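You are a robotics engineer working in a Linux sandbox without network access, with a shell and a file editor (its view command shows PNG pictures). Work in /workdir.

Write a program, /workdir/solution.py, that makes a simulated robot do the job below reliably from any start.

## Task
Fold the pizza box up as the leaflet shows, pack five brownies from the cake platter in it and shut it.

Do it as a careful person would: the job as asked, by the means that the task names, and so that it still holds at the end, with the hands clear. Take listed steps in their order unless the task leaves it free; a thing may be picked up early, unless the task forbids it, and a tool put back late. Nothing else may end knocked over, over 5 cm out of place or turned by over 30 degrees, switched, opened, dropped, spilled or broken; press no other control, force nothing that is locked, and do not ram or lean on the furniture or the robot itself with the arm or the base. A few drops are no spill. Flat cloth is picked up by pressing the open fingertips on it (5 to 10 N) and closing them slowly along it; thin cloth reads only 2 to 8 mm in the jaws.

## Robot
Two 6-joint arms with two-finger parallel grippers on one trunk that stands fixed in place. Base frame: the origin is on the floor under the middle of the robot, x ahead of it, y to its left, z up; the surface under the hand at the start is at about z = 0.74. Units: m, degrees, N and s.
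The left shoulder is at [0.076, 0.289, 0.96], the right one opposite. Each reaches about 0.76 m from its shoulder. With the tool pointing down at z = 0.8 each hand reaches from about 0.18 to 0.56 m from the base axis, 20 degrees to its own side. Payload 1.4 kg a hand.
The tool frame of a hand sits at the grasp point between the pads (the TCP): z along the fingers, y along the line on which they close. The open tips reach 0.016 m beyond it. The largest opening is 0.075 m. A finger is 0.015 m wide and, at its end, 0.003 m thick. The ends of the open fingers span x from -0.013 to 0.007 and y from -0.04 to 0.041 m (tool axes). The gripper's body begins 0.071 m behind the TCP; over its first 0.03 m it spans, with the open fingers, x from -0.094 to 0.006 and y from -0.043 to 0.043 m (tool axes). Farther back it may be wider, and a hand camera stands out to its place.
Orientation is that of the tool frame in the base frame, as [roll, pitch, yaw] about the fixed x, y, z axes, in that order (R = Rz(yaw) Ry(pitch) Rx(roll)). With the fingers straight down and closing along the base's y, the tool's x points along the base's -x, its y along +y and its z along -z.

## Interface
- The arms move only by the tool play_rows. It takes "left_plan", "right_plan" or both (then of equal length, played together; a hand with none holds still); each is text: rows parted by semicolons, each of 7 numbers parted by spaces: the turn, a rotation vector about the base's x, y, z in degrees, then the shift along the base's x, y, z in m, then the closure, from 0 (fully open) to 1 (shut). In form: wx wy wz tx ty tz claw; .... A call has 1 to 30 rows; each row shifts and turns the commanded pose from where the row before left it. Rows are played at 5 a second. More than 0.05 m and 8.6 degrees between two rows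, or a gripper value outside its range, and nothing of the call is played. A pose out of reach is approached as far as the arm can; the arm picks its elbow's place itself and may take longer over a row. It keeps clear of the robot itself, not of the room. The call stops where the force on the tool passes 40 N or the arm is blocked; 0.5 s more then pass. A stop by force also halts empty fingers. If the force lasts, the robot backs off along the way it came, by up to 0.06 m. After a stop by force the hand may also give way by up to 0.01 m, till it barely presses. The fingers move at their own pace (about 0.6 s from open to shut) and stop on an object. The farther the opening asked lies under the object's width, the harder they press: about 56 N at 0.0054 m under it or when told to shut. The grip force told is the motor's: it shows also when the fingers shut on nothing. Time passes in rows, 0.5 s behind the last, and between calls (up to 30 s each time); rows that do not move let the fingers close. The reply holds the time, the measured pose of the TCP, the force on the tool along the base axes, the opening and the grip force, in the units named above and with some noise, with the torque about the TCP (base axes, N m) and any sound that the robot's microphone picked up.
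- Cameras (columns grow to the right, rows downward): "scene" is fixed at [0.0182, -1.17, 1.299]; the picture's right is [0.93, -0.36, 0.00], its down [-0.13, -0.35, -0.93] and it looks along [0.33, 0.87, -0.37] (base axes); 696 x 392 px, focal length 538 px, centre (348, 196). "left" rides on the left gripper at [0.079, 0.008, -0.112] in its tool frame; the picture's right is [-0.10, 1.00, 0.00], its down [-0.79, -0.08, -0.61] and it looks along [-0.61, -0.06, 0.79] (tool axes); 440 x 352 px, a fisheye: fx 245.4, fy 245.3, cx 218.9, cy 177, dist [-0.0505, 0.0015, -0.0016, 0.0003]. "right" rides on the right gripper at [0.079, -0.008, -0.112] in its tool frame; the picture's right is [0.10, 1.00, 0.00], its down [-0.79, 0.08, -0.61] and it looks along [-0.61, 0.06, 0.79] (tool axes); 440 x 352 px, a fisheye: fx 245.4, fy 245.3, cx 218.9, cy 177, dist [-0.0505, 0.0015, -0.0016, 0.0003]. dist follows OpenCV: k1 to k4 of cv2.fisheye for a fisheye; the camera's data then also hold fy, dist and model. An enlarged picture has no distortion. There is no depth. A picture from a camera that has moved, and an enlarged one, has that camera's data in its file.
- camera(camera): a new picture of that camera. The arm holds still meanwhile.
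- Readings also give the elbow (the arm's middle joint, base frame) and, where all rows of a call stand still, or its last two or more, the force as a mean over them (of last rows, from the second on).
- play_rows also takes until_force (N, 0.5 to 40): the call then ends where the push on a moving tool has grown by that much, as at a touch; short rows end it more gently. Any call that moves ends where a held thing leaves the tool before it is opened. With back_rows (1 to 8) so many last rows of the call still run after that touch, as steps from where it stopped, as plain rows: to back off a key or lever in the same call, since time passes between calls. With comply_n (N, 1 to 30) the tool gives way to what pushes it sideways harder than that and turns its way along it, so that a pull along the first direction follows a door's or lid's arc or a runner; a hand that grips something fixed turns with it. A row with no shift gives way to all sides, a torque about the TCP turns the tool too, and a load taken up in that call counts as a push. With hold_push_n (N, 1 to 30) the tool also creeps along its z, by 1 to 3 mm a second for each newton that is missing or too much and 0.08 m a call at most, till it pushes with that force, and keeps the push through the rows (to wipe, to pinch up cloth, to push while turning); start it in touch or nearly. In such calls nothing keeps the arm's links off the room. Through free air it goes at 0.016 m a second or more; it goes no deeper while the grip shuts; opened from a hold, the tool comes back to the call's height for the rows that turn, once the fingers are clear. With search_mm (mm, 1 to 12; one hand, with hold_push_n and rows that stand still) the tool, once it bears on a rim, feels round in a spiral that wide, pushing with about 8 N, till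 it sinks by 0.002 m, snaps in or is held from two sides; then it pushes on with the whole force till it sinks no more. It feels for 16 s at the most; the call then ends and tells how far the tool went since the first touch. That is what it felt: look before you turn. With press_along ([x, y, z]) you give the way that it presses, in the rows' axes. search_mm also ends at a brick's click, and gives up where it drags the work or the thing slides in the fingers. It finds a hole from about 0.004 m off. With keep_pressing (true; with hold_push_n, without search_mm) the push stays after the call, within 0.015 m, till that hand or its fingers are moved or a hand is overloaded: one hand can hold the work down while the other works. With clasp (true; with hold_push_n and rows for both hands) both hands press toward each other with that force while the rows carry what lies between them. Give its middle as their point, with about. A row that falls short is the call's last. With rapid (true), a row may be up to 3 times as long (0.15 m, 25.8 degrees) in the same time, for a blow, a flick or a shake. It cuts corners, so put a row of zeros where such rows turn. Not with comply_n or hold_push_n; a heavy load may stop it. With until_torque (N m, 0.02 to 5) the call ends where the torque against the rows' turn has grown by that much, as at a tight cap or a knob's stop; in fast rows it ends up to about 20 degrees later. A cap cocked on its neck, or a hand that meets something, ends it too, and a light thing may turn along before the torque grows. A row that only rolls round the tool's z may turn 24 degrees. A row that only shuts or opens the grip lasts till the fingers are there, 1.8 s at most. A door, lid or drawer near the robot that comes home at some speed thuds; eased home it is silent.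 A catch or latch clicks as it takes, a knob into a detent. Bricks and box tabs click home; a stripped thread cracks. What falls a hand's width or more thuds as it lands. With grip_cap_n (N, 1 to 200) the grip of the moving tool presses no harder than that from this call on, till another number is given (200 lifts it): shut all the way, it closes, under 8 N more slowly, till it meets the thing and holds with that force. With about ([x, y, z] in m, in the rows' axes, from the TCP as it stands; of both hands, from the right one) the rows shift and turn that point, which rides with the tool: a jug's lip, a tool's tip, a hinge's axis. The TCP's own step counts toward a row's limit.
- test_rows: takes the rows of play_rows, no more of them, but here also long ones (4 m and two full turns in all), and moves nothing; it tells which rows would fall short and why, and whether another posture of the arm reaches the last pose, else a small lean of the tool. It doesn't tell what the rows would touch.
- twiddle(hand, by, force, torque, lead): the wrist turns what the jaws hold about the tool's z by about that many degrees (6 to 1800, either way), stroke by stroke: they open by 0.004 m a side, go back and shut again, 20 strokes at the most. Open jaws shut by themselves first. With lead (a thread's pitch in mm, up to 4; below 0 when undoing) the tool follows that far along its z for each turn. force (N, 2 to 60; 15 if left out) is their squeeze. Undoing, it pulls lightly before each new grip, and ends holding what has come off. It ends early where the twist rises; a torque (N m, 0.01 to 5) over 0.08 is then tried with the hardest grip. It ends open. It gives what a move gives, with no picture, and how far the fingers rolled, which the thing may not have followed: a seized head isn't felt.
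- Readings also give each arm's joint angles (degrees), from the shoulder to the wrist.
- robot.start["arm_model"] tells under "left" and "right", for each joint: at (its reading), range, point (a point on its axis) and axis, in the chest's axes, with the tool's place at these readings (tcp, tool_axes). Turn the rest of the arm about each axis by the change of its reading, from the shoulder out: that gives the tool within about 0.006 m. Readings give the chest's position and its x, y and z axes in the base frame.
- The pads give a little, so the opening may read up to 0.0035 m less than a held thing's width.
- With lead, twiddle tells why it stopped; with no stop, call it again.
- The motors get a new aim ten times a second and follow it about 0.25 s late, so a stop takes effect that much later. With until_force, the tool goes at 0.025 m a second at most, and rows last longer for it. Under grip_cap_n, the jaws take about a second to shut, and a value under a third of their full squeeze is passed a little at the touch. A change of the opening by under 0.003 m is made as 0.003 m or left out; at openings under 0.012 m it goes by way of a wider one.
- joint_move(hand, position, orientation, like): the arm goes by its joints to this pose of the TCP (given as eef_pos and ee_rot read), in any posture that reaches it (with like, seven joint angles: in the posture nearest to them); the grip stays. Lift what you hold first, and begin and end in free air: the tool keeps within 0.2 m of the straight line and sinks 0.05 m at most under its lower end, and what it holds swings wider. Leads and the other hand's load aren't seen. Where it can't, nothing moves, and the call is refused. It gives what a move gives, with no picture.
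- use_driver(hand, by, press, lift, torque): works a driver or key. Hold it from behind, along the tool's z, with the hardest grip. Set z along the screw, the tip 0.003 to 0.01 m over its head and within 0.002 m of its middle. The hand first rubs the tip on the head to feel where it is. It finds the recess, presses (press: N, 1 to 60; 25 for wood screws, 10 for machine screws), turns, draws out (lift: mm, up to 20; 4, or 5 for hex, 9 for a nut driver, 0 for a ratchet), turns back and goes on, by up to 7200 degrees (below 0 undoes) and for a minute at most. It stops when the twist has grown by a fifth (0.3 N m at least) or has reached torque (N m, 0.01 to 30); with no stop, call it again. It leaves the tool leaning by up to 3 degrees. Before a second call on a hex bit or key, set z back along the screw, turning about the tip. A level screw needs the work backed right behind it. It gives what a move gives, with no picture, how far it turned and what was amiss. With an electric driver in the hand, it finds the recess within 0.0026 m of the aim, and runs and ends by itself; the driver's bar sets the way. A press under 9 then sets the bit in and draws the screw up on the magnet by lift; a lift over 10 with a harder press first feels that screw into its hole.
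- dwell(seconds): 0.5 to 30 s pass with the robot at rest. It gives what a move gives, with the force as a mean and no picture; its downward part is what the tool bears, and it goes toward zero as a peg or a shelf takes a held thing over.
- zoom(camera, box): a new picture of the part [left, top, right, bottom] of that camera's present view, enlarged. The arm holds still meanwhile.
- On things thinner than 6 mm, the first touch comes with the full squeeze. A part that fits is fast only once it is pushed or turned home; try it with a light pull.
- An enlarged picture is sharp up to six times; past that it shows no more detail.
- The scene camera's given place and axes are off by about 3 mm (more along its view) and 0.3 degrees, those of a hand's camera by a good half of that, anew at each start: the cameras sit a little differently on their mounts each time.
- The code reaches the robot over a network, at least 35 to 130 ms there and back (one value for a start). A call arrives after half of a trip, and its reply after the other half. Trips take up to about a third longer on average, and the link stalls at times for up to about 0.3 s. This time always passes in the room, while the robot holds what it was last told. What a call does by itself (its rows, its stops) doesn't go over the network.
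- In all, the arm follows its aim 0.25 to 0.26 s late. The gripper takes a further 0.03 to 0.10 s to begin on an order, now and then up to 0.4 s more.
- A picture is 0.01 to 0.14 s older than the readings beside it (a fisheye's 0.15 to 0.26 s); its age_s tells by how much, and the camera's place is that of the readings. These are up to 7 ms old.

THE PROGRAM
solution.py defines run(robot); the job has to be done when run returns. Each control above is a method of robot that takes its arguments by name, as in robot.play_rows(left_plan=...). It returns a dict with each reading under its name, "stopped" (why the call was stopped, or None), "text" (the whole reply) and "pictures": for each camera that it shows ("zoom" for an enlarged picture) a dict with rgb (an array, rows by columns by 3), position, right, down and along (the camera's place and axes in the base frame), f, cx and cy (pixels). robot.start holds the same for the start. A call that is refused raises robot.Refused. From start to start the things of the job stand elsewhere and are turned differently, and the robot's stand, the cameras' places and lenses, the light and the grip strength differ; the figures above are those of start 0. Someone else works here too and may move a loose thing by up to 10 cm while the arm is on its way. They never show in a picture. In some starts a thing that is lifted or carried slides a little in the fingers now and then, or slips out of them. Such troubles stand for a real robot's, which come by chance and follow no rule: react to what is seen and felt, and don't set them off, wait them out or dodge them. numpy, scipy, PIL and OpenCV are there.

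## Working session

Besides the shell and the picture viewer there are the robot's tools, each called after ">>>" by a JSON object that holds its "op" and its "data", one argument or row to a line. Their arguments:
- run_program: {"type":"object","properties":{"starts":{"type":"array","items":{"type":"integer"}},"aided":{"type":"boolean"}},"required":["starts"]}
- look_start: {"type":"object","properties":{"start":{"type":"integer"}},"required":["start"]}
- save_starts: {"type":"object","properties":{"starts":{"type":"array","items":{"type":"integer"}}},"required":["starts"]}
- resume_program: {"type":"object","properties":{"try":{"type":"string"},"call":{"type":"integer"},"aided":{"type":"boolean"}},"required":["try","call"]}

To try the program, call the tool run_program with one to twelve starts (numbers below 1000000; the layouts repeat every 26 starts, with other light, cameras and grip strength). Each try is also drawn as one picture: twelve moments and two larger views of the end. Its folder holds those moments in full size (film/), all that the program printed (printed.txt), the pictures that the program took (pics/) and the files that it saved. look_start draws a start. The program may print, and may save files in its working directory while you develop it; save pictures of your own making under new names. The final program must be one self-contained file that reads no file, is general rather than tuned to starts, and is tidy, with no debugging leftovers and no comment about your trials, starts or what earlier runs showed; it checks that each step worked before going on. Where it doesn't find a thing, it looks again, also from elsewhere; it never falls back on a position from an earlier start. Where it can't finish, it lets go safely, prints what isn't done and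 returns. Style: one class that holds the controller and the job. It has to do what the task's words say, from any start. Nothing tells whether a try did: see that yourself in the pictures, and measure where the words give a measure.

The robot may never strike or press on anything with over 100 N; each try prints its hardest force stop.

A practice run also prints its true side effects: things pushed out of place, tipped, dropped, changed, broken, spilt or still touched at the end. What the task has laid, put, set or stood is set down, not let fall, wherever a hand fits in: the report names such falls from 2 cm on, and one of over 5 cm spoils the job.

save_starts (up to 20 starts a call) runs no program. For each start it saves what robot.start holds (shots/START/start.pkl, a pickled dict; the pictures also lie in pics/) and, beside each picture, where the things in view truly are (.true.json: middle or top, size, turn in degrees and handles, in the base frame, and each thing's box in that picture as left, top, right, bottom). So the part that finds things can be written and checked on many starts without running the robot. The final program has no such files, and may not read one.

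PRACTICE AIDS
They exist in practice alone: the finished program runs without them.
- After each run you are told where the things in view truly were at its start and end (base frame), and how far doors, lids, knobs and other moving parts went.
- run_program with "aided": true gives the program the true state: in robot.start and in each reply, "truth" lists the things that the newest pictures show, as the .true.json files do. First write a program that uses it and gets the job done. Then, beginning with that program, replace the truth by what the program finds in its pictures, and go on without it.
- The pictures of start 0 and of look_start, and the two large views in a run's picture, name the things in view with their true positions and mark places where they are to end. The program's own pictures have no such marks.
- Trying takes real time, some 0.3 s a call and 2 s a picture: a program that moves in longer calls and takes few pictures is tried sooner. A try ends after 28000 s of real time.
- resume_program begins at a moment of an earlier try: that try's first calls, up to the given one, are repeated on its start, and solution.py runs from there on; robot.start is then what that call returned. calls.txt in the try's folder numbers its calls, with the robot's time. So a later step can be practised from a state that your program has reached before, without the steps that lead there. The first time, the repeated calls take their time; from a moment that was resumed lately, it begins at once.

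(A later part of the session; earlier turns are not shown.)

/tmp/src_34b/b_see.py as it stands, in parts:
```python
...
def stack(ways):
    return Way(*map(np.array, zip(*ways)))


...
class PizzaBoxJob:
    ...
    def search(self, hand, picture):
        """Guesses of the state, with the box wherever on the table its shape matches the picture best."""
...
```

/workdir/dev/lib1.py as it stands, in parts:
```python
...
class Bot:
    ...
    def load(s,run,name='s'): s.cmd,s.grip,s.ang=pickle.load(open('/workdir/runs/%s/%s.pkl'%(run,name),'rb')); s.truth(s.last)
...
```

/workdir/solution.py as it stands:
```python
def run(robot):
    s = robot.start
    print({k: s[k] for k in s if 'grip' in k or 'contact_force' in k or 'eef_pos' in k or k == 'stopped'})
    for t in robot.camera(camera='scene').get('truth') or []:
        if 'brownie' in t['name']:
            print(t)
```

>>> {"op": "resume_program", "data": {
  "try": "109_start142",
  "call": 358,
  "aided": true
}}

```text
start 142: the program ran to its end; ended at 768 s after 1 calls; force stops 9, the hardest at 52 N; side effects: brownie broken; picture: runs/110_start142/film.png
truly, at the start (base frame, m): pizza box middle [0.377, 0.054, 0.741], turned -174.0 degrees; brownie middle [0.566, 0.21, 0.757], turned -87.0 degrees; pizza box inside top [0.377, 0.052, 0.743], turned -174.0 degrees; brownie middle [0.564, 0.132, 0.757], turned -92.0 degrees; brownie middle [0.566, -0.023, 0.757], turned -88.0 degrees; brownie middle [0.565, -0.1, 0.757], turned -87.0 degrees; brownie middle [0.565, 0.055, 0.757], turned -91.0 degrees; pizza box inner wall middle [0.359, 0.237, 0.741], turned to 0.0 degrees (shut 90.0, open 0.0); pizza box wall top middle [0.361, 0.209, 0.741], turned to -0.0 degrees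 (shut 90.0, open 0.0); pizza box front wall middle [0.364, 0.18, 0.741], turned to -0.0 degrees (shut 90.0, open 0.0); pizza box right back ear middle [0.268, -0.084, 0.741], turned to 0.0 degrees (shut 90.0, open 0.0); pizza box back wall middle [0.389, -0.073, 0.741], turned to -0.0 degrees (shut 90.0, open 0.0); pizza box right lid wing middle [0.29, -0.209, 0.741], turned to 0.0 degrees (shut 90.0, open 0.0); pizza box left front ear middle [0.486, 0.193, 0.741], turned to -0.0 degrees (shut 90.0, open 0.0); pizza box lid middle [0.401, -0.194, 0.741], turned to 0.0 degrees (shut 90.0, open 0.0); pizza box right front ear middle [0.243, 0.169, 0.741], turned to -0.0 degrees (shut 90.0, open 0.0)
truly, at the end (base frame, m): pizza box middle [0.325, 0.123, 0.741], turned -177.0 degrees; brownie middle [0.362, 0.065, 0.753], turned 1.0 degrees; pizza box inside top [0.325, 0.121, 0.743], turned -177.0 degrees; brownie middle [0.285, 0.075, 0.753], turned 3.0 degrees; brownie middle [0.569, 0.211, 0.757], turned -84.0 degrees; brownie middle [0.575, 0.056, 0.757], turned -88.0 degrees; brownie middle [0.57, 0.134, 0.757], turned -89.0 degrees; pizza box right back ear middle [0.261, 0.028, 0.767], turned to 102.5 degrees (shut 90.0, open 0.0); pizza box back wall middle [0.331, -0.002, 0.752], turned to 23.9 degrees (shut 90.0, open 0.0); pizza box right side middle [0.228, 0.118, 0.767], turned to 90.2 degrees (shut 90.0, open 0.0); pizza box left back ear middle [0.398, 0.035, 0.767], turned to 102.8 degrees (shut 90.0, open 0.0); pizza box left side middle [0.421, 0.128, 0.767], turned to 90.5 degrees (shut 90.0, open 0.0); pizza box inner wall middle [0.32, 0.218, 0.768], turned to 90.5 degrees (shut 90.0, open 0.0); pizza box right front ear middle [0.252, 0.218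, 0.767], turned to 89.6 degrees (shut 90.0, open 0.0); pizza box wall top middle [0.32, 0.221, 0.793], turned to 88.7 degrees (shut 90.0, open 0.0); pizza box front wall middle [0.319, 0.225, 0.767], turned to 89.4 degrees (shut 90.0, open 0.0)
truly, parts that move: pizza box inner wall turns from 90 (shut) to 0 (open) degrees: 0 at the start, 0 to 138.2 on the way, 90.5 at the end; pizza box wall top turns from 90 (shut) to 0 (open) degrees: -0 at the start, -0.1 to 90 on the way, 88.7 at the end; pizza box front wall turns from 90 (shut) to 0 (open) degrees: -0 at the start, -0.1 to 90.6 on the way, 89.4 at the end; pizza box right back ear turns from 90 (shut) to 0 (open) degrees: 0 at the start, -75.9 to 172 on the way, 102.5 at the end; pizza box back wall turns from 90 (shut) to 0 (open) degrees: -0 at the start, -0.7 to 90.9 on the way, 23.9 at the end; pizza box right lid wing turns from 90 (shut) to 0 (open) degrees: 0 at the start, 0 to 156.5 on the way, 92.4 at the end; pizza box left front ear turns from 90 (shut) to 0 (open) degrees: -0 at the start, -60.3 to 135.5 on the way, 89.6 at the end; pizza box lid turns from 90 (shut) to 0 (open) degrees: 0 at the start, -4.6 to 14.1 on the way, -1.5 at the end
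{'stopped': None, 'left_eef_pos': [0.3099, 0.46, 0.9838], 'left_contact_force': [0.2, -0.8, -0.3], 'left_grip_width': 0.075, 'left_gripper_force': 0.0, 'right_eef_pos': [0.2703, 0.1009, 0.7792], 'right_contact_force': [0.4, 0.3, -1.1], 'right_grip_width': 0.062, 'right_gripper_force': 0.1}
{'name': 'brownie', 'centre': [0.362, 0.065, 0.753], 'size': [0.048, 0.048, 0.02], 'yaw': 1.0, 'tilt': 0, 'foot_top_z': [0.743, 0.763]}
{'name': 'brownie', 'centre': [0.285, 0.075, 0.753], 'size': [0.048, 0.048, 0.02], 'yaw': 3.0, 'tilt': 0, 'foot_top_z': [0.743, 0.763]}
{'name': 'brownie', 'centre': [0.569, 0.211, 0.757], 'size': [0.048, 0.048, 0.02], 'yaw': -84.0, 'tilt': 0, 'foot_top_z': [0.747, 0.767]}
{'name': 'brownie', 'centre': [0.575, 0.056, 0.757], 'size': [0.048, 0.048, 0.02], 'yaw': -88.0, 'tilt': 0, 'foot_top_z': [0.747, 0.767]}
{'name': 'brownie', 'centre': [0.57, 0.134, 0.757], 'size': [0.048, 0.048, 0.02], 'yaw': -89.0, 'tilt': 0, 'foot_top_z': [0.747, 0.767]}
```

```bash
cd /workdir; cat $(ls -dt runs/*_start* | head -1)/printed.txt | cut -c1-500
```

```text
{'stopped': None, 'left_eef_pos': [0.3099, 0.46, 0.9838], 'left_contact_force': [0.2, -0.8, -0.3], 'left_grip_width': 0.075, 'left_gripper_force': 0.0, 'right_eef_pos': [0.2703, 0.1009, 0.7792], 'right_contact_force': [0.4, 0.3, -1.1], 'right_grip_width': 0.062, 'right_gripper_force': 0.1}
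{'name': 'brownie', 'centre': [0.362, 0.065, 0.753], 'size': [0.048, 0.048, 0.02], 'yaw': 1.0, 'tilt': 0, 'foot_top_z': [0.743, 0.763]}
{'name': 'brownie', 'centre': [0.285, 0.075, 0.753], 'size': [0.048, 0.048, 0.02], 'yaw': 3.0, 'tilt': 0, 'foot_top_z': [0.743, 0.763]}
{'name': 'brownie', 'centre': [0.569, 0.211, 0.757], 'size': [0.048, 0.048, 0.02], 'yaw': -84.0, 'tilt': 0, 'foot_top_z': [0.747, 0.767]}
{'name': 'brownie', 'centre': [0.575, 0.056, 0.757], 'size': [0.048, 0.048, 0.02], 'yaw': -88.0, 'tilt': 0, 'foot_top_z': [0.747, 0.767]}
{'name': 'brownie', 'centre': [0.57, 0.134, 0.757], 'size': [0.048, 0.048, 0.02], 'yaw': -89.0, 'tilt': 0, 'foot_top_z': [0.747, 0.767]}
```

```bash
cd /workdir; cp /tmp/final_v3.py solution.py; cat > /tmp/pl.py <<'E'
import pickle,numpy as np,glob,re
n=0
for d in sorted(glob.glob('/workdir/runs/09[5-9]_start*')+glob.glob('/workdir/runs/10[0-2]_start*')):
  try: T=pickle.load(open(d+'/trace.pkl','rb'))
  except Exception: continue
  marks={int(b):a for a,b in re.findall(r'MARK (stage\d) #(\d+)',open(d+'/log.txt').read())}
  ref=None; out=[]; last=0; n+=1
  for k,name,a,r in T:
    tr=[t for t in (r.get('truth') or []) if t['name']=='brownie' and abs(t['centre'][2]-.757)<.002 and t['centre'][0]>.47]
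    if not tr: continue
    P=np.array([t['centre'][:2] for t in tr])
    if ref is None:
      ref=P; continue
    m=[]
    for p in P:
      j=np.linalg.norm(ref-p,axis=1).argmin()
      if np.linalg.norm(ref[j]-p)<.035: m.append(np.linalg.norm(ref[j]-p)); ref[j]=p
      else: ref=np.vstack([ref,p])
    if m and max(m)>.003: out.append('s%d #%d-%d %.0f'%(sum(k>b for b in marks),last,k,max(m)*1e3))
    last=k
  if out: print(d[-11:],'L%d'%(int(d.split('start')[1])%26),out[:6])
print(n)
E
python3 /tmp/pl.py
```

```text
76
```

```bash
cd /workdir; python3 - <<'E'
import pickle
T=pickle.load(open('runs/101_start64/trace.pkl','rb'))
print(len(T),[k for k in T[5][3]][:30]); 
for e in T[:40]:
    if e[1]=='camera': print({k:(str(v)[:300]) for k,v in e[3].items() if k in('truth','true','ang','box','br')}); break
E
ls runs/101_start64; grep -n -i "brown" dev/wrap.py | cut -c1-260; grep -n "MARK\|EDGES" runs/101_start64/log.txt | cut -c1-150
```

```text
494 ['stopped', 'text', 'taken']
{}
calls.txt
film
film.png
log.txt
pics
pics.pkl
printed.txt
snaps.pkl
solution.py
trace.pkl
21:        b = [t for t in T if t['name'] == 'brownie']
15:MARK stage1 #17 t24 
16:EDGES table 0.161 platter 0.511 loose [[ 562.9  215.     0.     8.7]
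117:MARK stage2 #95 t183 nBE=-2 nFE=-2 fFE=-5 nS=76 fS=76 fBE=-5
166:MARK stage3 #135 t260 nBE=-41 nFE=-41 fFE=-32 nS=94 fS=92 fBE=-35
213:MARK stage4 #177 t348 nBE=85 nFE=78 fFE=80 nS=91 fS=86 fBE=101
257:MARK roll #219 t445 WT=50 IW=126 FW=91 nBE=85 nFE=90 fFE=90 nS=90 fS=84 fBE=101
275:MARK stage5 #237 t485 WT=87 IW=92 FW=90 nBE=85 nFE=90 fFE=90 nS=91 fS=84 fBE=101
358:MARK stage6 #323 t704 WT=88 IW=91 FW=89 nBE=102 BW=24 nFE=90 nW=93 fFE=90 nS=90 FL=78 fS=91 fW=95 fBE=103
480:MARK stage7 #464 t921 WT=88 IW=91 FW=89 nBE=102 BW=23 nFE=90 nW=93 fFE=90 nS=90 FL=78 fS=91 fW=95 fBE=103
507:MARK stage8 #491 t986 WT=86 IW=93 FW=90 nBE=102 BW=88 nFE=90 nW=93 L=94 fFE=90 nS=90 FL=86 fS=91 fW=95 fBE=103
508:MARK stop #491 t986 WT=86 IW=93 FW=90 nBE=102 BW=88 nFE=90 nW=93 L=94 fFE=90 nS=90 FL=86 fS=91 fW=95 fBE=103
511:MARK end #493 t990 WT=86 IW=93 FW=90 nBE=102 BW=88 nFE=90 nW=93 L=94 fFE=90 nS=90 FL=86 fS=91 fW=95 fBE=103
```

```bash
cd /workdir; sed -n 19,26p dev/wrap.py | cut -c1-330; sed -n 362,366p runs/101_start64/log.txt | cut -c1-260; grep -n "def find_brownies" -A6 src/*.py | cut -c1-200; cat runs/109_start142/pics/365_right.json | head -c 500
```

```text
        for t in T:
            if t['name'] == 'pizza box': s.box = vec(*t['centre'][:2], (t['yaw'] + 360) % 360 - 180); s.tilt = t['tilt']
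        b = [t for t in T if t['name'] == 'brownie']
        if b: s.br = b
    def __getattr__(s, name):
        def f(**k):
            r = getattr(s.r, name)(**k); s.n += 1; s.take(r); s.last = r; s.trace.append((s.n, name, k, {a: b for a, b in r.items() if a not in ('pictures', 'truth')})); return r
        return f
#329 t715 overhead:677  |r 39,-225,228 w74.0 g0 F1,2,0 
#331 t717 overhead:677  |r 22,-225,222 w74.0 g0 F-2,-1,-1 
#333 t720 pick:1696  |r 208,-247,96 w71.2 g0 F-2,-1,-2 stopped in row 8 (right hand): the arm was blocked; the commanded pose is now the measured one
#334 t721 pick:1696  |r 236,-238,142 w71.2 g0 F-1,-0,-1 
#335 t722 pick:1696  |r 224,-243,113 w71.2 g0 F2,1,-0 
src/b_see.py:271:    def find_brownies(self, hand, picture, height, near, reach):
src/b_see.py-272-        """The brownies that lie so high over the table, within reach (x, y) of a place: x, y, yaw and certainty."""
src/b_see.py-273-        pitch, corner = 0.002, near - reach - BROWNIE[0]
src/b_see.py-274-        view = self.from_above(hand, picture, height + BROWNIE[2], corner, tuple((2 * (near - corner) / pitch).astype(int)), pitch)
src/b_see.py-275-        return find_squares(find_cake(view), round(BROWNIE[0] / pitch)) * [pitch, pitch, 1, 1] + [*corner, 0, 0]
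{"position": [0.4389, -0.0932, 0.9666], "right": [-0.0958, 0.9954, 0.0072], "down": [0.4513, 0.037, 0.8916], "along": [0.8872, 0.0886, -0.4528], "f": 245.4, "cx": 218.9, "cy": 177.0, "fy": 245.3, "dist": [-0.0505, 0.0015, -0.0016, 0.0003], "model": "fisheye", "age_s": 0.213}
```

```bash
cd /workdir; cat > /tmp/top.py <<'E'
import sys,json,cv2,numpy as np
def top(p,z=.747,x0=.47,x1=.68,y0=-.2,y1=.3,res=.001):
    c=json.load(open(p[:-4]+'.json')); im=cv2.imread(p)
    X,Y=np.meshgrid(np.arange(x1,x0,-res),np.arange(y1,y0,-res),indexing='ij')
    v=np.stack([X,Y,0*X+z],-1)-c['position']; a,b,d=v@c['right'],v@c['down'],v@c['along']
    r=np.hypot(a,b); t=np.arctan2(r,d); k=c['dist']; td=t*(1+k[0]*t**2+k[1]*t**4+k[2]*t**6+k[3]*t**8)
    o=cv2.remap(im,(c['cx']+c['f']*td*a/r).astype('f'),(c['cy']+c['fy']*td*b/r).astype('f'),1)
    cv2.putText(o,p.split('start')[-1].replace('/pics/',' ')[:-4],(4,16),0,.55,(0,255,255),2); return o
R=[top('runs/109_start142/pics/%s.png'%n) for n in ('354_left','365_right','369_right','388_right','391_right','413_left')]
cv2.imwrite('/tmp/a.png',np.concatenate([np.concatenate(R[i:i+3],1) for i in (0,3)],0))
E
python3 /tmp/top.py; grep -n "blocked\|force" runs/101_start64/log.txt | cut -c1-150 | head -20
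```

```text
364:#333 t720 pick:1696  |r 208,-247,96 w71.2 g0 F-2,-1,-2 stopped in row 8 (right hand): the arm was blocked; the commanded pose is now the measured 
383:#354 t752 pick:1696  |r 205,-172,95 w71.6 g0 F-2,-1,-1 stopped in row 10 (right hand): the arm was blocked; the commanded pose is now the measured
387:#359 t758 pick:1703  |r 223,-160,30 w68.8 g0 F3,1,1 ow 3 (right hand): the arm was blocked (hand on something outside); the commanded pose is now 
393:#364 t763 pick:1714  |r 194,-175,-2 w68.8 g0 F1,1,-1 ow 1 (right hand): the arm was blocked (hand on something outside); the commanded pose is now
```

View /tmp/a.png

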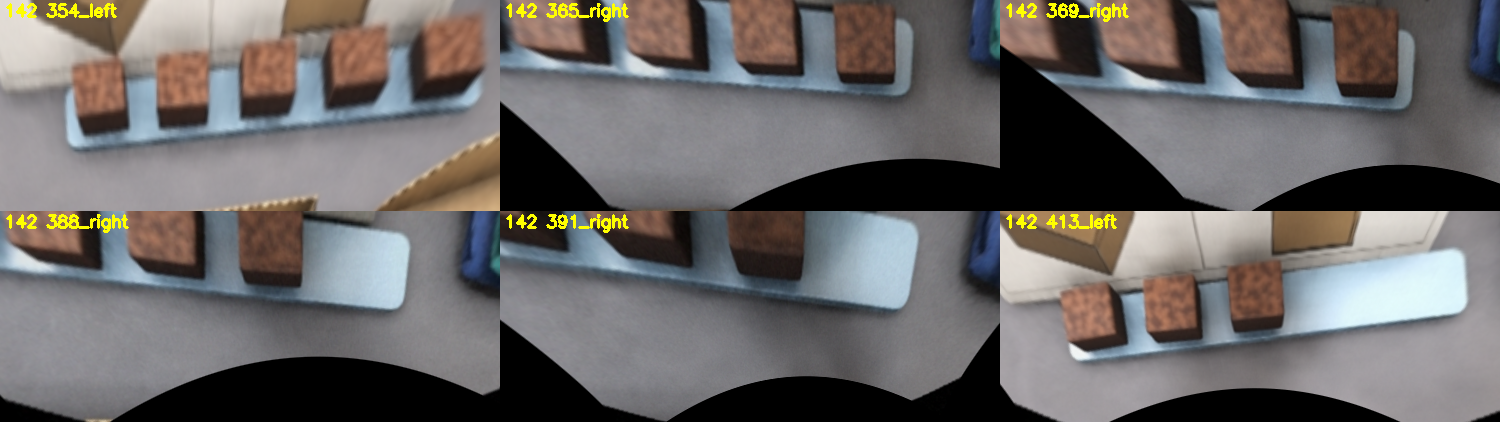

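```bash
cd /workdir; sed -n 383,402p runs/101_start64/log.txt | cut -c1-105; echo; grep -A12 "^#303 " runs/102_start93/log.txt | cut -c1-110; echo; grep -B2 -A3 "^#329 " runs/098_start61/log.txt | cut -c1-110; python3 - <<'E'
import pickle,numpy as np
T=pickle.load(open('runs/102_start93/trace.pkl','rb'))
for n,name,k,r in T:
    if 307<=n<=310: print(n,r['stopped'],r.get('right_ee_rot'),r.get('right_eef_pos'),[x for x in k if 'plan' not in x],k.get('right_plan','')[:330])
E
```

```text
#354 t752 pick:1696  |r 205,-172,95 w71.6 g0 F-2,-1,-1 stopped in row 10 (right hand): the arm was blocke
#355 t753 pick:1696  |r 226,-164,126 w71.6 g0 F-4,-2,0 
#357 t755 pick:1703  |r 251,-152,59 w71.6 g0 F-3,-2,-1 
#358 t756 pick:1703  |r 232,-163,34 w71.6 g0 F-8,-5,-2 
#359 t758 pick:1703  |r 223,-160,30 w68.8 g0 F3,1,1 ow 3 (right hand): the arm was blocked (hand on somet
MISS r 33
#361 t759 pick:1713  |r 218,-168,29 w68.8 g0 F-19,-11,-0 
#362 t761 pick:1713  |r 210,-166,7 w68.8 g0 F1,1,0 ol passed its limit at 40 N (the readings are from aft
#363 t762 pick:1713  |r 193,-178,9 w68.8 g0 F-22,-15,-0 
MISS r 59
#364 t763 pick:1714  |r 194,-175,-2 w68.8 g0 F1,1,-1 ow 1 (right hand): the arm was blocked (hand on some
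#365 t765 set_jaws:1728  |r 196,-174,2 w41.6 g0 F4,3,-0 
#366 t767 pick:1719  |r 254,-145,55 w0.0 g0 F4,2,1 
#367 t768 pick:1719  |r 239,-152,43 w0.0 g0 F-7,-5,-1 
#368 t770 set_jaws:1728  |r 215,-166,10 w70.0 g0 F-10,-6,-2 
#369 t771 pick:1723  |r 202,-172,15 w70.0 g0 F-0,-1,3 ol passed its limit at 40 N (the readings are from 
#370 t773 pick:1696  |r 192,-177,65 w70.0 g0 F-2,-2,-1 ol passed its limit at 40 N (the readings are from
#371 t774 pick:1696  |r 235,-147,131 w70.0 g0 F3,2,0 
#373 t777 pick:1696  |r 185,-168,107 w70.0 g0 F3,3,0 
#374 t778 pick:1696  |r 194,-165,130 w70.0 g0 F1,1,0 

#303 t652 set_jaws:1729  |r 309,-259,10 w43.5 g2 F0,0,1 
#304 t653 pick:1720  |r 305,-260,34 w43.5 g2 F-0,-0,-2 
#305 t655 carry:1751  |r 159,-48,43 w43.5 g2 F-3,-3,-0 
#306 t657 carry:1756  |r 159,-46,80 w43.5 g2 F-1,-0,-1 
#307 t660 carry:1757  |r 41,-46,91 w43.5 g2 F-1,-1,-0 
#308 t663 place:1766  |r 40,-43,15 w38.9 g11 F-1,-1,2 
#309 t665 place:1769  |r 44,-49,15 w32.9 g19 F1,2,4 
#310 t667 set_jaws:1729  |r 41,-57,9 w61.8 g0 F1,1,1 
#311 t668 place:1771  |r 40,-61,86 w61.8 g0 F-0,-1,-1 
#312 t670 look_in:1793  |r 3,-64,185 w74.8 g0 F1,1,0 
#313 t670 look_in:1794  SEE r ok 0.92 213  est 305,120,0.0 FW~88(90)±1 WT~65(86)±4 IW~83(93)±4 BW~28(24)±3 L~0
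#314 t674 pick:1697  |r 293,-183,126 w68.9 g0 F1,1,0 
#316 t675 pick:1704  |r 307,-184,53 w68.9 g0 F-1,-1,1 

#327 t692 pick:1693  |l 262,-58,47 w69.0 g0 F-0,-1,1 
#328 t693 pick:1694  |l 264,-59,14 w69.0 g0 F0,0,0 
#329 t697 set_jaws:1708  |l 261,-58,9 w41.6 g5 F-1,2,0 
#330 t698 pick:1699  |l 258,-57,34 w41.6 g5 F0,-1,0 
#331 t701 carry:1730  |l 158,9,46 w37.5 g7 F3,-1,-1 
#332 t703 carry:1735  |l 156,10,91 w37.5 g7 F1,1,-0 
307 None [179.6, 3.6, -92.8] [0.3515, 0.063, 0.8473] [] -1.19320 1.58290 6.99657 -0.00933 0.00117 -0.00376 1.00000;-1.27444 1.41146 6.30511 -0.00840 -0.00038 -0.00150 1.00000;-1.22964 1.39710 6.30671 -0.00835 -0.00036 -0.00103 1.00000;-1.37744 1.57831 6.30776 -0.00908 -0.00117 -0.00078 1.00000;-1.26778 1.52187 6.30804 -0.00894 -0.00107 0.00059 1.00000;-1.03877 1.32995 6.30881 -0.0080
308 None [179.9, 3.5, -92.5] [0.3508, 0.0662, 0.7712] [] -0.30792 -0.21054 -0.09123 0.00011 -0.00071 -0.01836 1.00000;-0.07137 -0.04827 -0.08130 -0.00037 -0.00003 -0.01629 1.00000;-0.07133 -0.04834 -0.08168 -0.00038 -0.00004 -0.01630 1.00000;-0.07128 -0.04842 -0.08205 -0.00039 -0.00006 -0.01631 1.00000;-0.05324 -0.04008 0.02069 -0.00024 -0.00006 -0.01224 1.00000;-0.01775 -0.01342 0.00
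309 None [-179.8, 4.8, -92.3] [0.3531, 0.0579, 0.7698] [] 1.07949 -0.55875 -0.16687 0.00695 -0.00699 0.00865 1.00000;0.11796 0.17882 0.01169 -0.00057 -0.00656 -0.00066 1.00000;-0.95275 0.72969 0.00000 -0.00252 -0.00329 -0.01135 1.00000;-0.00002 0.00001 -0.00000 -0.00000 -0.00000 -0.00075 1.00000;-0.00000 0.00000 -0.00000 -0.00000 -0.00000 -0.00000 1.00000
310 None [179.6, 4.1, -92.6] [0.3509, 0.052, 0.765] ['grip_cap_n'] -0.00000 -0.00000 -0.00000 0.00000 0.00000 0.00000 0.17333;-0.00000 -0.00000 -0.00000 0.00000 0.00000 0.00000 0.17333;-0.00000 -0.00000 -0.00000 0.00000 0.00000 0.00000 0.17333;-0.00000 -0.00000 -0.00000 0.00000 0.00000 0.00000 0.17333;-0.00000 -0.00000 -0.00000 0.00000 0.00000 0.00000 0.17333
```

```bash
cd /workdir; cat > /tmp/gr3.py <<'E'
import pickle,numpy as np,glob,re,sys
from scipy.spatial.transform import Rotation as Ro
def pit(r,h):
    R=Ro.from_euler('xyz',r[h+'_ee_rot'],degrees=True).as_matrix(); return np.degrees(np.arctan2(-R[2,0]*-1,-R[2,2]))
D=[]
for d in sorted(sum([glob.glob('/workdir/runs/%s_start*'%p) for p in sys.argv[1:]],[])):
  try: T=pickle.load(open(d+'/trace.pkl','rb'))
  except Exception: continue
  Z={int(m[0]):float(m[1]) for m in re.findall(r'#(\d+) t\d+ \S+\s+\|[lr] -?\d+,-?\d+,(-?\d+)',open(d+'/log.txt').read())}
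  st={};c=0
  for n,name,k,r in T:
    if name!='play_rows': continue
    for h in ('left','right'):
      if h+'_plan' not in k: continue
      cl={x.split()[6] for x in k[h+'_plan'].split(';')}; e=(n,r[h+'_grip_width']*1e3,r[h+'_gripper_force'],pit(r,h),Z.get(n,np.nan))
      if k.get('grip_cap_n',99)<5 and cl=={'1.00000'} and 30<e[1]<50: st[h]=[e]
      elif h in st and cl=={'1.00000'}: st[h].append(e)
      elif h in st:
        s=st.pop(h)
        if len(s)>5 and s[-1][1]>28: D.append((c,h=='right',s[0][3],s[-1][3],s[-3][1],s[-3][1]-s[-1][1],max(s[-1][2],s[-2][2]),s[-2][4],s[-1][4])); c+=1
D=np.array(D); dp=abs(D[:,2])-abs(D[:,3]); print(len(D),D[:3].round())
for a,b in ((-40,5),(5,12),(12,20),(20,28),(28,36),(36,70)):
    m=(dp>=a)&(dp<b)
    if m.any(): print(a,b,'n',m.sum(),'slots',np.bincount(D[m,0].astype(int),minlength=5)[:5],'steps',(D[m,5]>1.5).sum(),'maxg',np.sort(D[m,6])[-3:],'z down %.1f home %.1f'%(np.nanmean(D[m,7]),np.nanmean(D[m,8])),'max',np.nanmax(D[m,8]))
print(D[D[:,5]>1.5].round(1))
E
python3 /tmp/gr3.py '09[5-9]' '10[0-2]'; python3 - <<'E'
import pickle,glob,numpy as np
for d in sorted(glob.glob('/workdir/runs/09[4-9]_start*')+glob.glob('/workdir/runs/10[0-2]_start*')):
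  if int(d.split('start')[1])%26!=12: continue
  try: T=pickle.load(open(d+'/trace.pkl','rb'))
  except Exception: continue
  key='right_joint angles'
  print(d[-11:],[ '%d:%s'%(n,'/'.join('%.0f'%v for v in np.array(r[key])[[0,1,3]])) for n,name,k,r in T if name=='play_rows' and r['stopped'] and 'right' in r['stopped'] and 'held' not in r['stopped']][:9])
E
grep -n "least_bend" -B1 -A2 src/b_see.py src/c_move.py src/a_head.py | cut -c1-200
```

```text
342 [[  0.   1. -26. -11.  40.   0.   4.  15.   9.]
 [  1.   1. -32. -22.  40.   0.   4.  17.  13.]
 [  2.   1. -37. -27.  42.   0.   3.  16.   9.]]
-40 5 n 134 slots [18 17 34 31 28] steps 8 maxg [7.  7.3 7.8] z down 14.0 home 9.0 max 22.0
5 12 n 86 slots [12 20 18 16 20] steps 3 maxg [5.4 5.9 8.9] z down 15.0 home 10.1 max 18.0
12 20 n 62 slots [16 13 11 15  7] steps 2 maxg [5.5 5.6 5.6] z down 16.4 home 10.8 max 17.0
20 28 n 36 slots [15  7  5  2  7] steps 3 maxg [ 4.6  5.1 18.8] z down 16.7 home 10.9 max 15.0
28 36 n 21 slots [6 9 0 4 2] steps 1 maxg [5.1 6.1 7.9] z down 21.8 home 12.4 max 21.0
36 70 n 3 slots [1 2 0 0 0] steps 0 maxg [2.3 2.8 5.4] z down 21.3 home 12.0 max 14.0
[[  2.    1.  -30.7 -28.9  45.2   5.2   5.   14.    7. ]
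 [  4.    0.  -17.5 -11.2  44.1   5.    5.4  10.    9. ]
 [  4.    0.  -33.6 -27.2  42.8   5.6   8.9  12.    9. ]
 [  2.    1.   -9.  -19.   44.4   4.1   4.8  27.   15. ]
 [  0.    1.  -12.2  -8.4  44.5   3.6   3.4  12.    nan]
 [  0.    1.  -12.5  -8.4  43.5   5.1   7.   16.    6. ]
 [  2.    1.  -30.4 -30.1  43.4   3.4   5.   15.    8. ]
 [  0.    1.   -9.9  -6.5  44.    3.4   7.3  10.    nan]
 [  0.    1.  -18.9 -13.8  43.4   3.9   5.   12.    nan]
 [  0.    1.  -25.5  -4.8  43.5   3.3   4.1  14.   11. ]
 [  0.    1.  -25.5 -11.1  43.6   3.3   4.7  12.    nan]
 [  4.    0.   -6.2   2.3  43.5   3.3   5.1  10.   10. ]
 [  0.    1.  -34.8 -14.2  43.5   3.3   4.2  14.   14. ]
 [  0.    1.  -25.6  -4.8  43.5  10.6  18.8  15.   15. ]
 [  0.    1.  -25.4  -6.1  43.5   3.6   5.6  16.    nan]
 [  1.    1.  -35.3  -7.1  37.4   3.6   7.9  92.   21. ]
 [  2.    1.   -4.6  -1.7  40.    3.9   4.1  10.    6. ]]
096_start64 ['262:70/6/122', '308:24/54/52', '320:46/72/32', '321:46/71/36', '322:46/71/35', '323:46/72/35']
097_start64 ['229:69/9/115', '277:25/63/30', '278:25/59/42', '287:32/56/46', '374:25/55/49', '413:52/32/79', '418:53/33/78', '420:57/41/68', '421:54/35/77']
098_start64 ['280:69/8/116', '327:24/56/48', '347:32/59/42']
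098_start90 ['269:70/6/123', '314:24/54/52', '335:32/57/40', '337:34/62/34', '412:32/57/45']
099_start90 ['18:34/69/34', '19:34/68/38', '22:33/70/37', '23:33/70/37', '24:32/69/39', '25:32/70/37']
100_start38 ['8:34/65/38', '13:33/66/38']
100_start90 ['8:34/65/38', '14:33/67/39']
101_start64 ['286:70/7/121', '333:24/54/51', '354:33/57/45', '359:32/67/41', '362:33/70/40', '364:33/71/40', '369:33/70/40', '370:33/64/38']
src/b_see.py-42-        self.lag, self.shy = {hand: np.zeros(6) for hand in HANDS}, dict.fromkeys(HANDS, 0.003)
src/b_see.py:43:        self.least_bend = dict.fromkeys(HANDS, 8)
src/b_see.py-44-        self.aim, self.command, self.joints, self.gain, self.bracing = {}, {}, {}, {}, set()
src/b_see.py-45-        for hand in HANDS:
--
src/c_move.py-66-        joints = [np.minimum(a - JOINT_RANGE[:, 0], JOINT_RANGE[:, 1] - a).min(-1) for a in (q, q + give)]
src/c_move.py:67:        elbow = np.minimum(q, q + give)[..., 2] - ELBOW_BEND - np.radians(self.least_bend[hand])
src/c_move.py-68-        return np.minimum(1000 * np.minimum(spare, ledge - self.shy[hand]), np.degrees(np.min([elbow, *joints], 0)))
src/c_move.py-69-
--
src/c_move.py-138-                    if by_joints and 'blocked;' in stopped and self.joints[hand][2] < 1:
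src/c_move.py:139:                        self.least_bend[hand] = 18
src/c_move.py-140-                slipped = re.search(r'row (\d+).*held thing left', stopped)
src/c_move.py-141-                leg = legs[min(first + int(slipped.group(1)), len(legs)) - 1] if slipped else None
```

```bash
cd /workdir; grep "MARK stage6" runs/102_start93/log.txt; grep "^#31[3-4] \|^#30[0-2] " runs/102_start93/log.txt | cut -c1-330; cat runs/102_start93/printed.txt | tail -3 | cut -c1-300; python3 - <<'E'
import glob,re
for d in sorted(glob.glob('/workdir/runs/09[5-9]_start*')+glob.glob('/workdir/runs/10[0-3]_start*')):
    L=open(d+'/log.txt').read().split('\n'); o=[]
    for i,l in enumerate(L):
        if re.search(r' (pick|place|carry|look_in|overhead):',l):
            if 'blocked' in l or 'limit' in l: o.append(l.split()[2].split(':')[0]+'!')
            if L[i+1].startswith('MISS') and 'pick' in l: o.append(L[i+1][5:])
    if o: print(d[-11:],'L%d'%(int(d.split('start')[1])%26),' '.join(o)[:120])
E
ls runs/102_start93/pics | grep png | sort -n | awk -F_ '$1>335 && $1<372' | xargs
```

```text
MARK stage6 #287 t629 L=3 nS=90 nFE=90 fW=93 FL=78 nW=93 nBE=102 FW=90 WT=86 IW=93 fS=90 fBE=103 fFE=90
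#301 t647 pick:1714  |r 309,-263,50 w69.1 g0 F-3,-1,-1 
#302 t649 pick:1715  |r 309,-259,14 w69.1 g0 F-1,0,0 
#313 t670 look_in:1794  SEE r ok 0.92 213  est 305,120,0.0 FW~88(90)±1 WT~65(86)±4 IW~83(93)±4 BW~28(24)±3 L~0(2)±5 FL~75(78)±8 fS~89(90)±1 fFE~84(90)±2 fBE~99(103)±4 fW~91(93)±4 nS~89(90)±1 nFE~79(90)±3 nBE~100(102)±4 nW~98(93)±6
#314 t674 pick:1697  |r 293,-183,126 w68.9 g0 F1,1,0 
stage1 #17 t23; stage2 #95 t181; stage3 #113 t220; stage4 #149 t295; roll #190 t395; stage5 #208 t424; stage6 #287 t629; stage7 #389 t791; stage8 #415 t852; MARK stop #415 t852 L=94 nS=90 nFE=90 fW=93 FL=86 nW=93 BW=24 nBE=102 FW=90 WT=84 IW=95 fS=90 fBE=103 fFE=90; MARK end #417 t855 L=94 nS=90 nFE
095_start52 L0 l 9
095_start53 L1 r 13
095_start57 L5 l 8
095_start59 L7 l 5
096_start64 L12 pick! carry! carry! carry! carry!
096_start67 L15 l 8
096_start73 L21 r 6 r 9 r 7
097_start64 L12 pick! pick! pick! pick! r 6
097_start71 L19 r 8
097_start78 L0 l 6
098_start61 L9 r 6
098_start64 L12 pick! pick!
098_start82 L4 l 9 l 6
098_start86 L8 r 7
098_start90 L12 pick! pick! pick! pick!
101_start64 L12 pick! pick! pick! r 33 pick! r 59 pick! pick! pick!
101_start91 L13 l 6 l 7
101_start94 L16 l 7
102_start47 L21 r 9
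102_start88 L10 l 7
102_start98 L20 l 6
103_start27 L1 l 7
103_start34 L8 r 7
103_start35 L9 l 9
336_left.png 339_right.png 341_right.png 343_right.png 345_right.png 359_right.png 361_right.png 363_right.png
```

```bash
cd /workdir; md5sum solution.py /tmp/final_v3.py; wc -l src/*; cat src/h_pack.py; cat dev/final.sh dev/mk.sh; cat /tmp/x5.py
```

```text
fc48cd57cbc704f9c14d0362f2a0fab3  solution.py
fc48cd57cbc704f9c14d0362f2a0fab3  /tmp/final_v3.py
   383 src/a_head.py
   275 src/b_see.py
   206 src/c_move.py
   185 src/d_job.py
   255 src/e_two.py
   157 src/f_wall.py
   177 src/g_lid.py
   199 src/h_pack.py
   136 src/i_shut.py
     4 src/z_run.py
  1977 total

    # ------------------------------------------------------------ packing the brownies

    # Two columns of slots: X, the Y where a brownie comes down, and the Y that it is then moved up to.
    SLOTS = [(x, *ys) for ys in ((-0.045, -0.059), (0.012, -0.009), (0.055, 0.041)) for x in (0.04, -0.04)]
    GENTLE = 2.8                                           # the force that holds a brownie without a dent

    def easiest(self, choices, clear=True, least=-np.inf):
        """The choice whose waypoints are best within reach and clear of the box, or None if none scores the least."""
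        rim, best = self.obstacles(), (least, None)
        for choice in sorted(choices, key=lambda choice: choice.cost):
            if 12 - choice.cost > best[0]:
                ways = stack(choice.phases())
                margin = min(self.margin(choice.hand, ways).min(), self.leeway(ways, rim).min() if clear else np.inf)
                best = max(best, (min(margin, 12, 3 * margin) - choice.cost, choice), key=lambda entry: entry[0])
        return best[1]

    @staticmethod
    def astride(spot, heading, pitch, short, width, up=0.0):
        """The jaws are astride of a brownie that stands on spot, their tips so far short of its middle."""
        tool = attitude(heading, pitch)
        tip = spot + (up + 0.001 + 0.007 * sin(pitch)) * Z - short * turn(Z, heading)[:, 0]
        return Way(tip - tool @ TIP, tool, width, np.zeros(6))

    def pick_ways(self, heading, pitch, short, spot):
        """Waypoints to look at a brownie from higher up and from close by, to stand astride of it and to lift it."""
        at = partial(self.astride, spot, heading, pitch, short)
        return [self.astride(spot, heading, pitch, short + 0.06 * sin(pitch) ** 2, 0.07, 0.11), at(0.07, 0.04), at(0.07), at(0.047, 0.032)]

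    def place_ways(self, heading, pitch, short, slot):
        """Waypoints to bring a brownie over a slot, down, up to its neighbour and to let go."""
        origin, axes = self.box_frame()
        down, home = (origin + axes @ vec(slot[0], y, CARD) for y in slot[1:])
        return [self.astride(spot, heading + np.degrees(self.state[BOX][2]), pitch, short, width, up) for spot, width, up in (
            (down, 0.047, 0.085), (down, 0.047, 0.005), (home, 0.047, 0.004), (home, 0.047, 0.001), (home, 0.062, 0.001))]

    def spot_brownie(self, hand, near, reach):
        """Look for the brownie that is nearest to a spot: its spot and yaw, and how its spot shifts with its height."""
        picture = self.snap(hand)
        found = self.find_brownies(hand, picture, near[2] - TABLE, near[:2], vec(reach, reach))
        found = found[(found[:, 3] > 0.6) & (self.is_inside(found) == self.is_inside(near[None]))]
        if not len(found):
            return None
        x, y, yaw, _ = found[np.linalg.norm(found[:, :2] - near[:2], axis=1).argmin()]
        ray = self.eye(hand, picture, self.state)[0] - vec(x, y, near[2] + BROWNIE[2])
        return vec(x, y, near[2]), yaw, ray / ray[2]

    def pick(self, spot, yaw):
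        """Lift the brownie that is near a spot. Tells which hand holds it and how, or None."""
        boxed = self.is_inside(spot[None])[0]              # in the box, its neighbours lie along Y
        for _ in range(3):
            turns = (0,) if spot[0] > self.platter_edge else (0, 90, -90)
            choice = self.easiest([
                Choice(0.12 * pitch + 0.4 * abs(skew) + 500 * short + 0.01 * abs(quarter) + 8 * boxed * abs(cos(yaw + quarter)), hand,
                       partial(self.pick_ways, yaw + quarter + skew, pitch, short, spot))
                for hand, quarter, skew, pitch, short in product(HANDS, turns, (0, 7, -7, 14, -14), range(8, 57, 6), (0, 0.009))], least=-30)
            if not choice:
                return None
            hand, grip = choice.hand, choice.phases.args[:3]
            self.park(OTHER[hand])
            self.glide(hand, choice.phases()[0], 0.01)
            first = self.spot_brownie(hand, spot, 0.03 if boxed else 0.12)
            if not first:
                return None
            planned, (spot, yaw, slope) = vec(*spot[:2], yaw / 400), first
            if np.abs(planned - [*spot[:2], yaw / 400]).max() > 0.03:
                continue
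            self.settle({hand: self.pick_ways(*grip, spot)[1:2]}, 0.004)
            second = self.spot_brownie(hand, spot, 0.04)
            if not second:
                continue
            parallax = second[2] - slope                   # the two views differ if the hand's height is not as reckoned
            rise = np.clip(parallax @ (spot - second[0]) / (parallax @ parallax + 0.1), -0.008, 0.008)
            if np.linalg.norm(spot - second[0] - rise * parallax) > 0.014:
                continue
            spot = second[0] + second[2] * [rise, rise, np.clip(rise, -0.004, 0.002)]
            _, close, around, up = self.pick_ways(*grip, spot)
            self.settle({hand: [close]}, 0.003)
            self.move({hand: [around]}, step=0.015, still=1)
            self.set_jaws(hand, 0, self.GENTLE)
            if self.width(hand) > 0.0455:                  # they have stalled by rubbing on the platter
                self.set_jaws(hand, 0, self.GENTLE + 1)
            if self.holds(hand):
                self.settle({hand: [gripping(up)]}, 0.008, step=0.02)
                if self.holds(hand):
                    return hand, *grip[1:]
            self.set_jaws(hand, around.width, self.GENTLE)
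            self.move({hand: [lifted(around, 0.075)]}, grip_cap_n=200)
        return None

    def set_jaws(self, hand, width, cap):
        """Tell the jaws an opening in one go: part of the way shut, they would squeeze a soft thing too hard."""
        self.move({hand: [self.aim[hand]._replace(width=width)] * 2}, step=1, still=2, grip_cap_n=cap)

    def holds(self, hand):
        return 0.034 < self.width(hand) < 0.053

    def carry_ways(self, start, above, share, height, aside):
        """Waypoints to carry a brownie at some height to beside the box, with this share of the hand's turn, and then
        over the wall to a waypoint. It crosses the wall from so far aside of that waypoint."""
        origin, axes = self.box_frame()
        along = (above.tcp + above.tool @ TIP - origin) @ axes[:, 1] + aside
        beside = self.way(vec(0.16, along, height), axes.T @ between(start, above, share).tool, above.width)
        begin, over = (lifted(way, max((to.tcp + to.tool @ TIP - way.tcp - way.tool @ TIP)[2], 0))
                       for way, to in ((start, beside), (beside, above)))
        return [between(*ends, part) for ends in ((begin, beside), (over, above)) for part in np.linspace(0, 1, 5)]

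    def carry(self, hand, above):
        """Take the brownie that a hand holds to a waypoint over the box. It stays low till it is beside the box."""
        start = self.aim[hand]._replace(width=above.width)
        if self.in_box(hand, TIP)[0][0] > 0.15:
            ways = self.easiest([
                Choice(100 * height + 30 * aside - share, hand, partial(self.carry_ways, start, above, share, height, aside * SIDE[hand]))
                for share, height, aside in product((0, 0.3, 0.6, 1), (0.045, 0.065, 0.09, 0.13), (0, 0.04, 0.08, 0.13, 0.19))]).phases()
            self.move({hand: [gripping(ways[0]), gripping(ways[4])]})
            over = ways[5]
        else:
            over = self.over_the_box(hand, above)[0]
        if self.holds(hand):
            self.settle({hand: [gripping(over)]}, 0.01, step=0.025)
            self.settle({hand: [gripping(above)]}, 0.005)

    def place(self, hand, picked, short, slot):
        """Set the brownie that a hand holds, picked at some pitch, down in a slot. Tells whether it was held till then."""
        choice = self.easiest([Choice(0.2 * abs(pitch - picked) + 0.1 * pitch, hand, partial(self.place_ways, heading, pitch, short, slot))
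                               for heading, pitch in product((90, -90), range(0, 46, 5))])
        above, down, *home, released = choice.phases()
        self.carry(hand, above)
        for ways, step in (([down], 0.02), (home, 0.01)):
            held = self.holds(hand)
            if held:                                       # where the jaws have closed in, the brownie has slid and hangs lower
                sunk = 0.007 * (self.width(hand) < 0.0403)
                self.move({hand: [gripping(lifted(way, sunk)) for way in ways]}, step=step, still=1)
        self.set_jaws(hand, released.width, self.GENTLE)
        self.move({hand: [lifted(self.aim[hand], 0.08)]}, grip_cap_n=200)
        self.disturb(0.002, 0.5)
        return held

    def on_floor(self, brownies):
        """Where brownies (rows that begin with x, y) are in the box frame."""
        origin, axes = self.box_frame()
        return (brownies[:, :2] - origin[:2]) @ axes[:2, :2]

    def is_inside(self, brownies):
        return np.abs(self.on_floor(brownies)).max(1) < 0.09

    def is_packed(self, brownies):
        """Which brownies lie in one of the box's columns, clear of where the lid's wings and flap go."""
        across, along = self.on_floor(brownies).T
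        return (np.abs(np.abs(across) - 0.04) < 0.02) & (np.abs(along + 0.008) < 0.069)

    def look_in(self, hand):
        """The brownies that are seen in the box."""
        choice = self.easiest([Choice(0.1 * pitch + 2 * np.linalg.norm(rotvec_of(attitude(heading) @ self.aim[hand].tool.T)), hand,
                                      lambda tool=attitude(heading, pitch): [self.way(NONE, tool, OPEN, 0.21 * Z)])
                               for heading, pitch in product((90, 45, 0, -45, -90), (0, 10, 20, 30))])
        self.glide(hand, choice.phases()[0])
        found = self.find_brownies(hand, self.look(hand), CARD, self.state[BOX][:2], vec(0.11, 0.11))
        return found[self.is_inside(found)]

    def note_brownies(self, hand, picture):
        """Add the brownies that a picture shows outside the box to those that are known."""
        for brownie in self.find_brownies(hand, self.without_gripper(hand, picture), PLATTER, vec(0.48, 0), vec(0.3, 0.42)):
            if brownie[3] > 0.6 and not self.is_inside(brownie[None])[0]:
                self.loose = [known for known in self.loose if np.linalg.norm(known[:2] - brownie[:2]) > 0.042] + [brownie]

    def seek_brownies(self):
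        """Look over the platter and the table with both hands; if no brownie shows, look along the box's sides, too."""
        self.loose, middle = [], self.state[BOX][0]
        for views in ([(min(self.platter_edge - 0.17, 0.48), 0.1, 0.24, -10, 35), (0.33, 0.1, 0.24, -10, 0)],
                      [(middle + 0.14, 0.19, 0.2, -80, 0), (max(middle - 0.12, 0.27), 0.22, 0.2, -80, 0)]):
            for hand, view in product(HANDS, views):
                self.overhead(hand, *view)
                self.note_brownies(hand, self.snap(hand))
            if self.loose:
                return

    def pack(self):
        """Bring brownies into the box till five are seen in it. One that has slipped in or lies out of line is set down anew."""
        inside, slipped, self.loose, tidied = np.zeros((0, 4)), np.zeros(0, bool), [], 0
        for _ in range(18):
            settled = self.is_packed(inside) & ~slipped | (tidied > 3)
            taken, astray = self.on_floor(inside[settled]), inside[~settled & (inside[:, 3] > 0.6)]
            free = [slot for slot in self.SLOTS if np.all(np.any(np.abs(taken - slot[:2]) > (0.062, 0.046), 1))]
            if len(taken) >= 5:
                return
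            if not self.loose and not len(astray):
                self.seek_brownies()
            self.loose.sort(key=lambda brownie: -brownie[1])
            if not free or not (self.loose or len(astray)):
                break
            x, y, yaw, _ = astray[0] if len(astray) else self.loose.pop()
            tidied += len(astray) > 0
            held = self.pick(vec(x, y, TABLE + (PLATTER if x > self.platter_edge else 0.002)), yaw)
            lost = bool(held) and not self.place(*held, free[0])
            inside = self.look_in(held[0] if held else 'left' if y > 0 else 'right')
            slipped = lost & (np.linalg.norm(self.on_floor(inside)[:, None] - taken, axis=-1).min(1, initial=1) > 0.025)
        if len(inside) < 5:
            raise GiveUp('only %d brownies are in the box' % len(inside))
#!/bin/bash
cd /workdir; cat src/[a-z]_*.py > solution.py; python3 -m py_compile solution.py && rm -rf __pycache__; wc -l solution.py; md5sum solution.py
#!/bin/bash
cd /workdir; cat src/[a-y]_*.py dev/wrap.py $1 > solution.py; cp solution.py /tmp/job.py; python3 -m py_compile solution.py && rm -rf __pycache__
def pack_exp(j):
    j.go(1); j.let_go()
    j.pack(); j.mark('packed')
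def run(robot): main(robot, pack_exp, retire=True)
```

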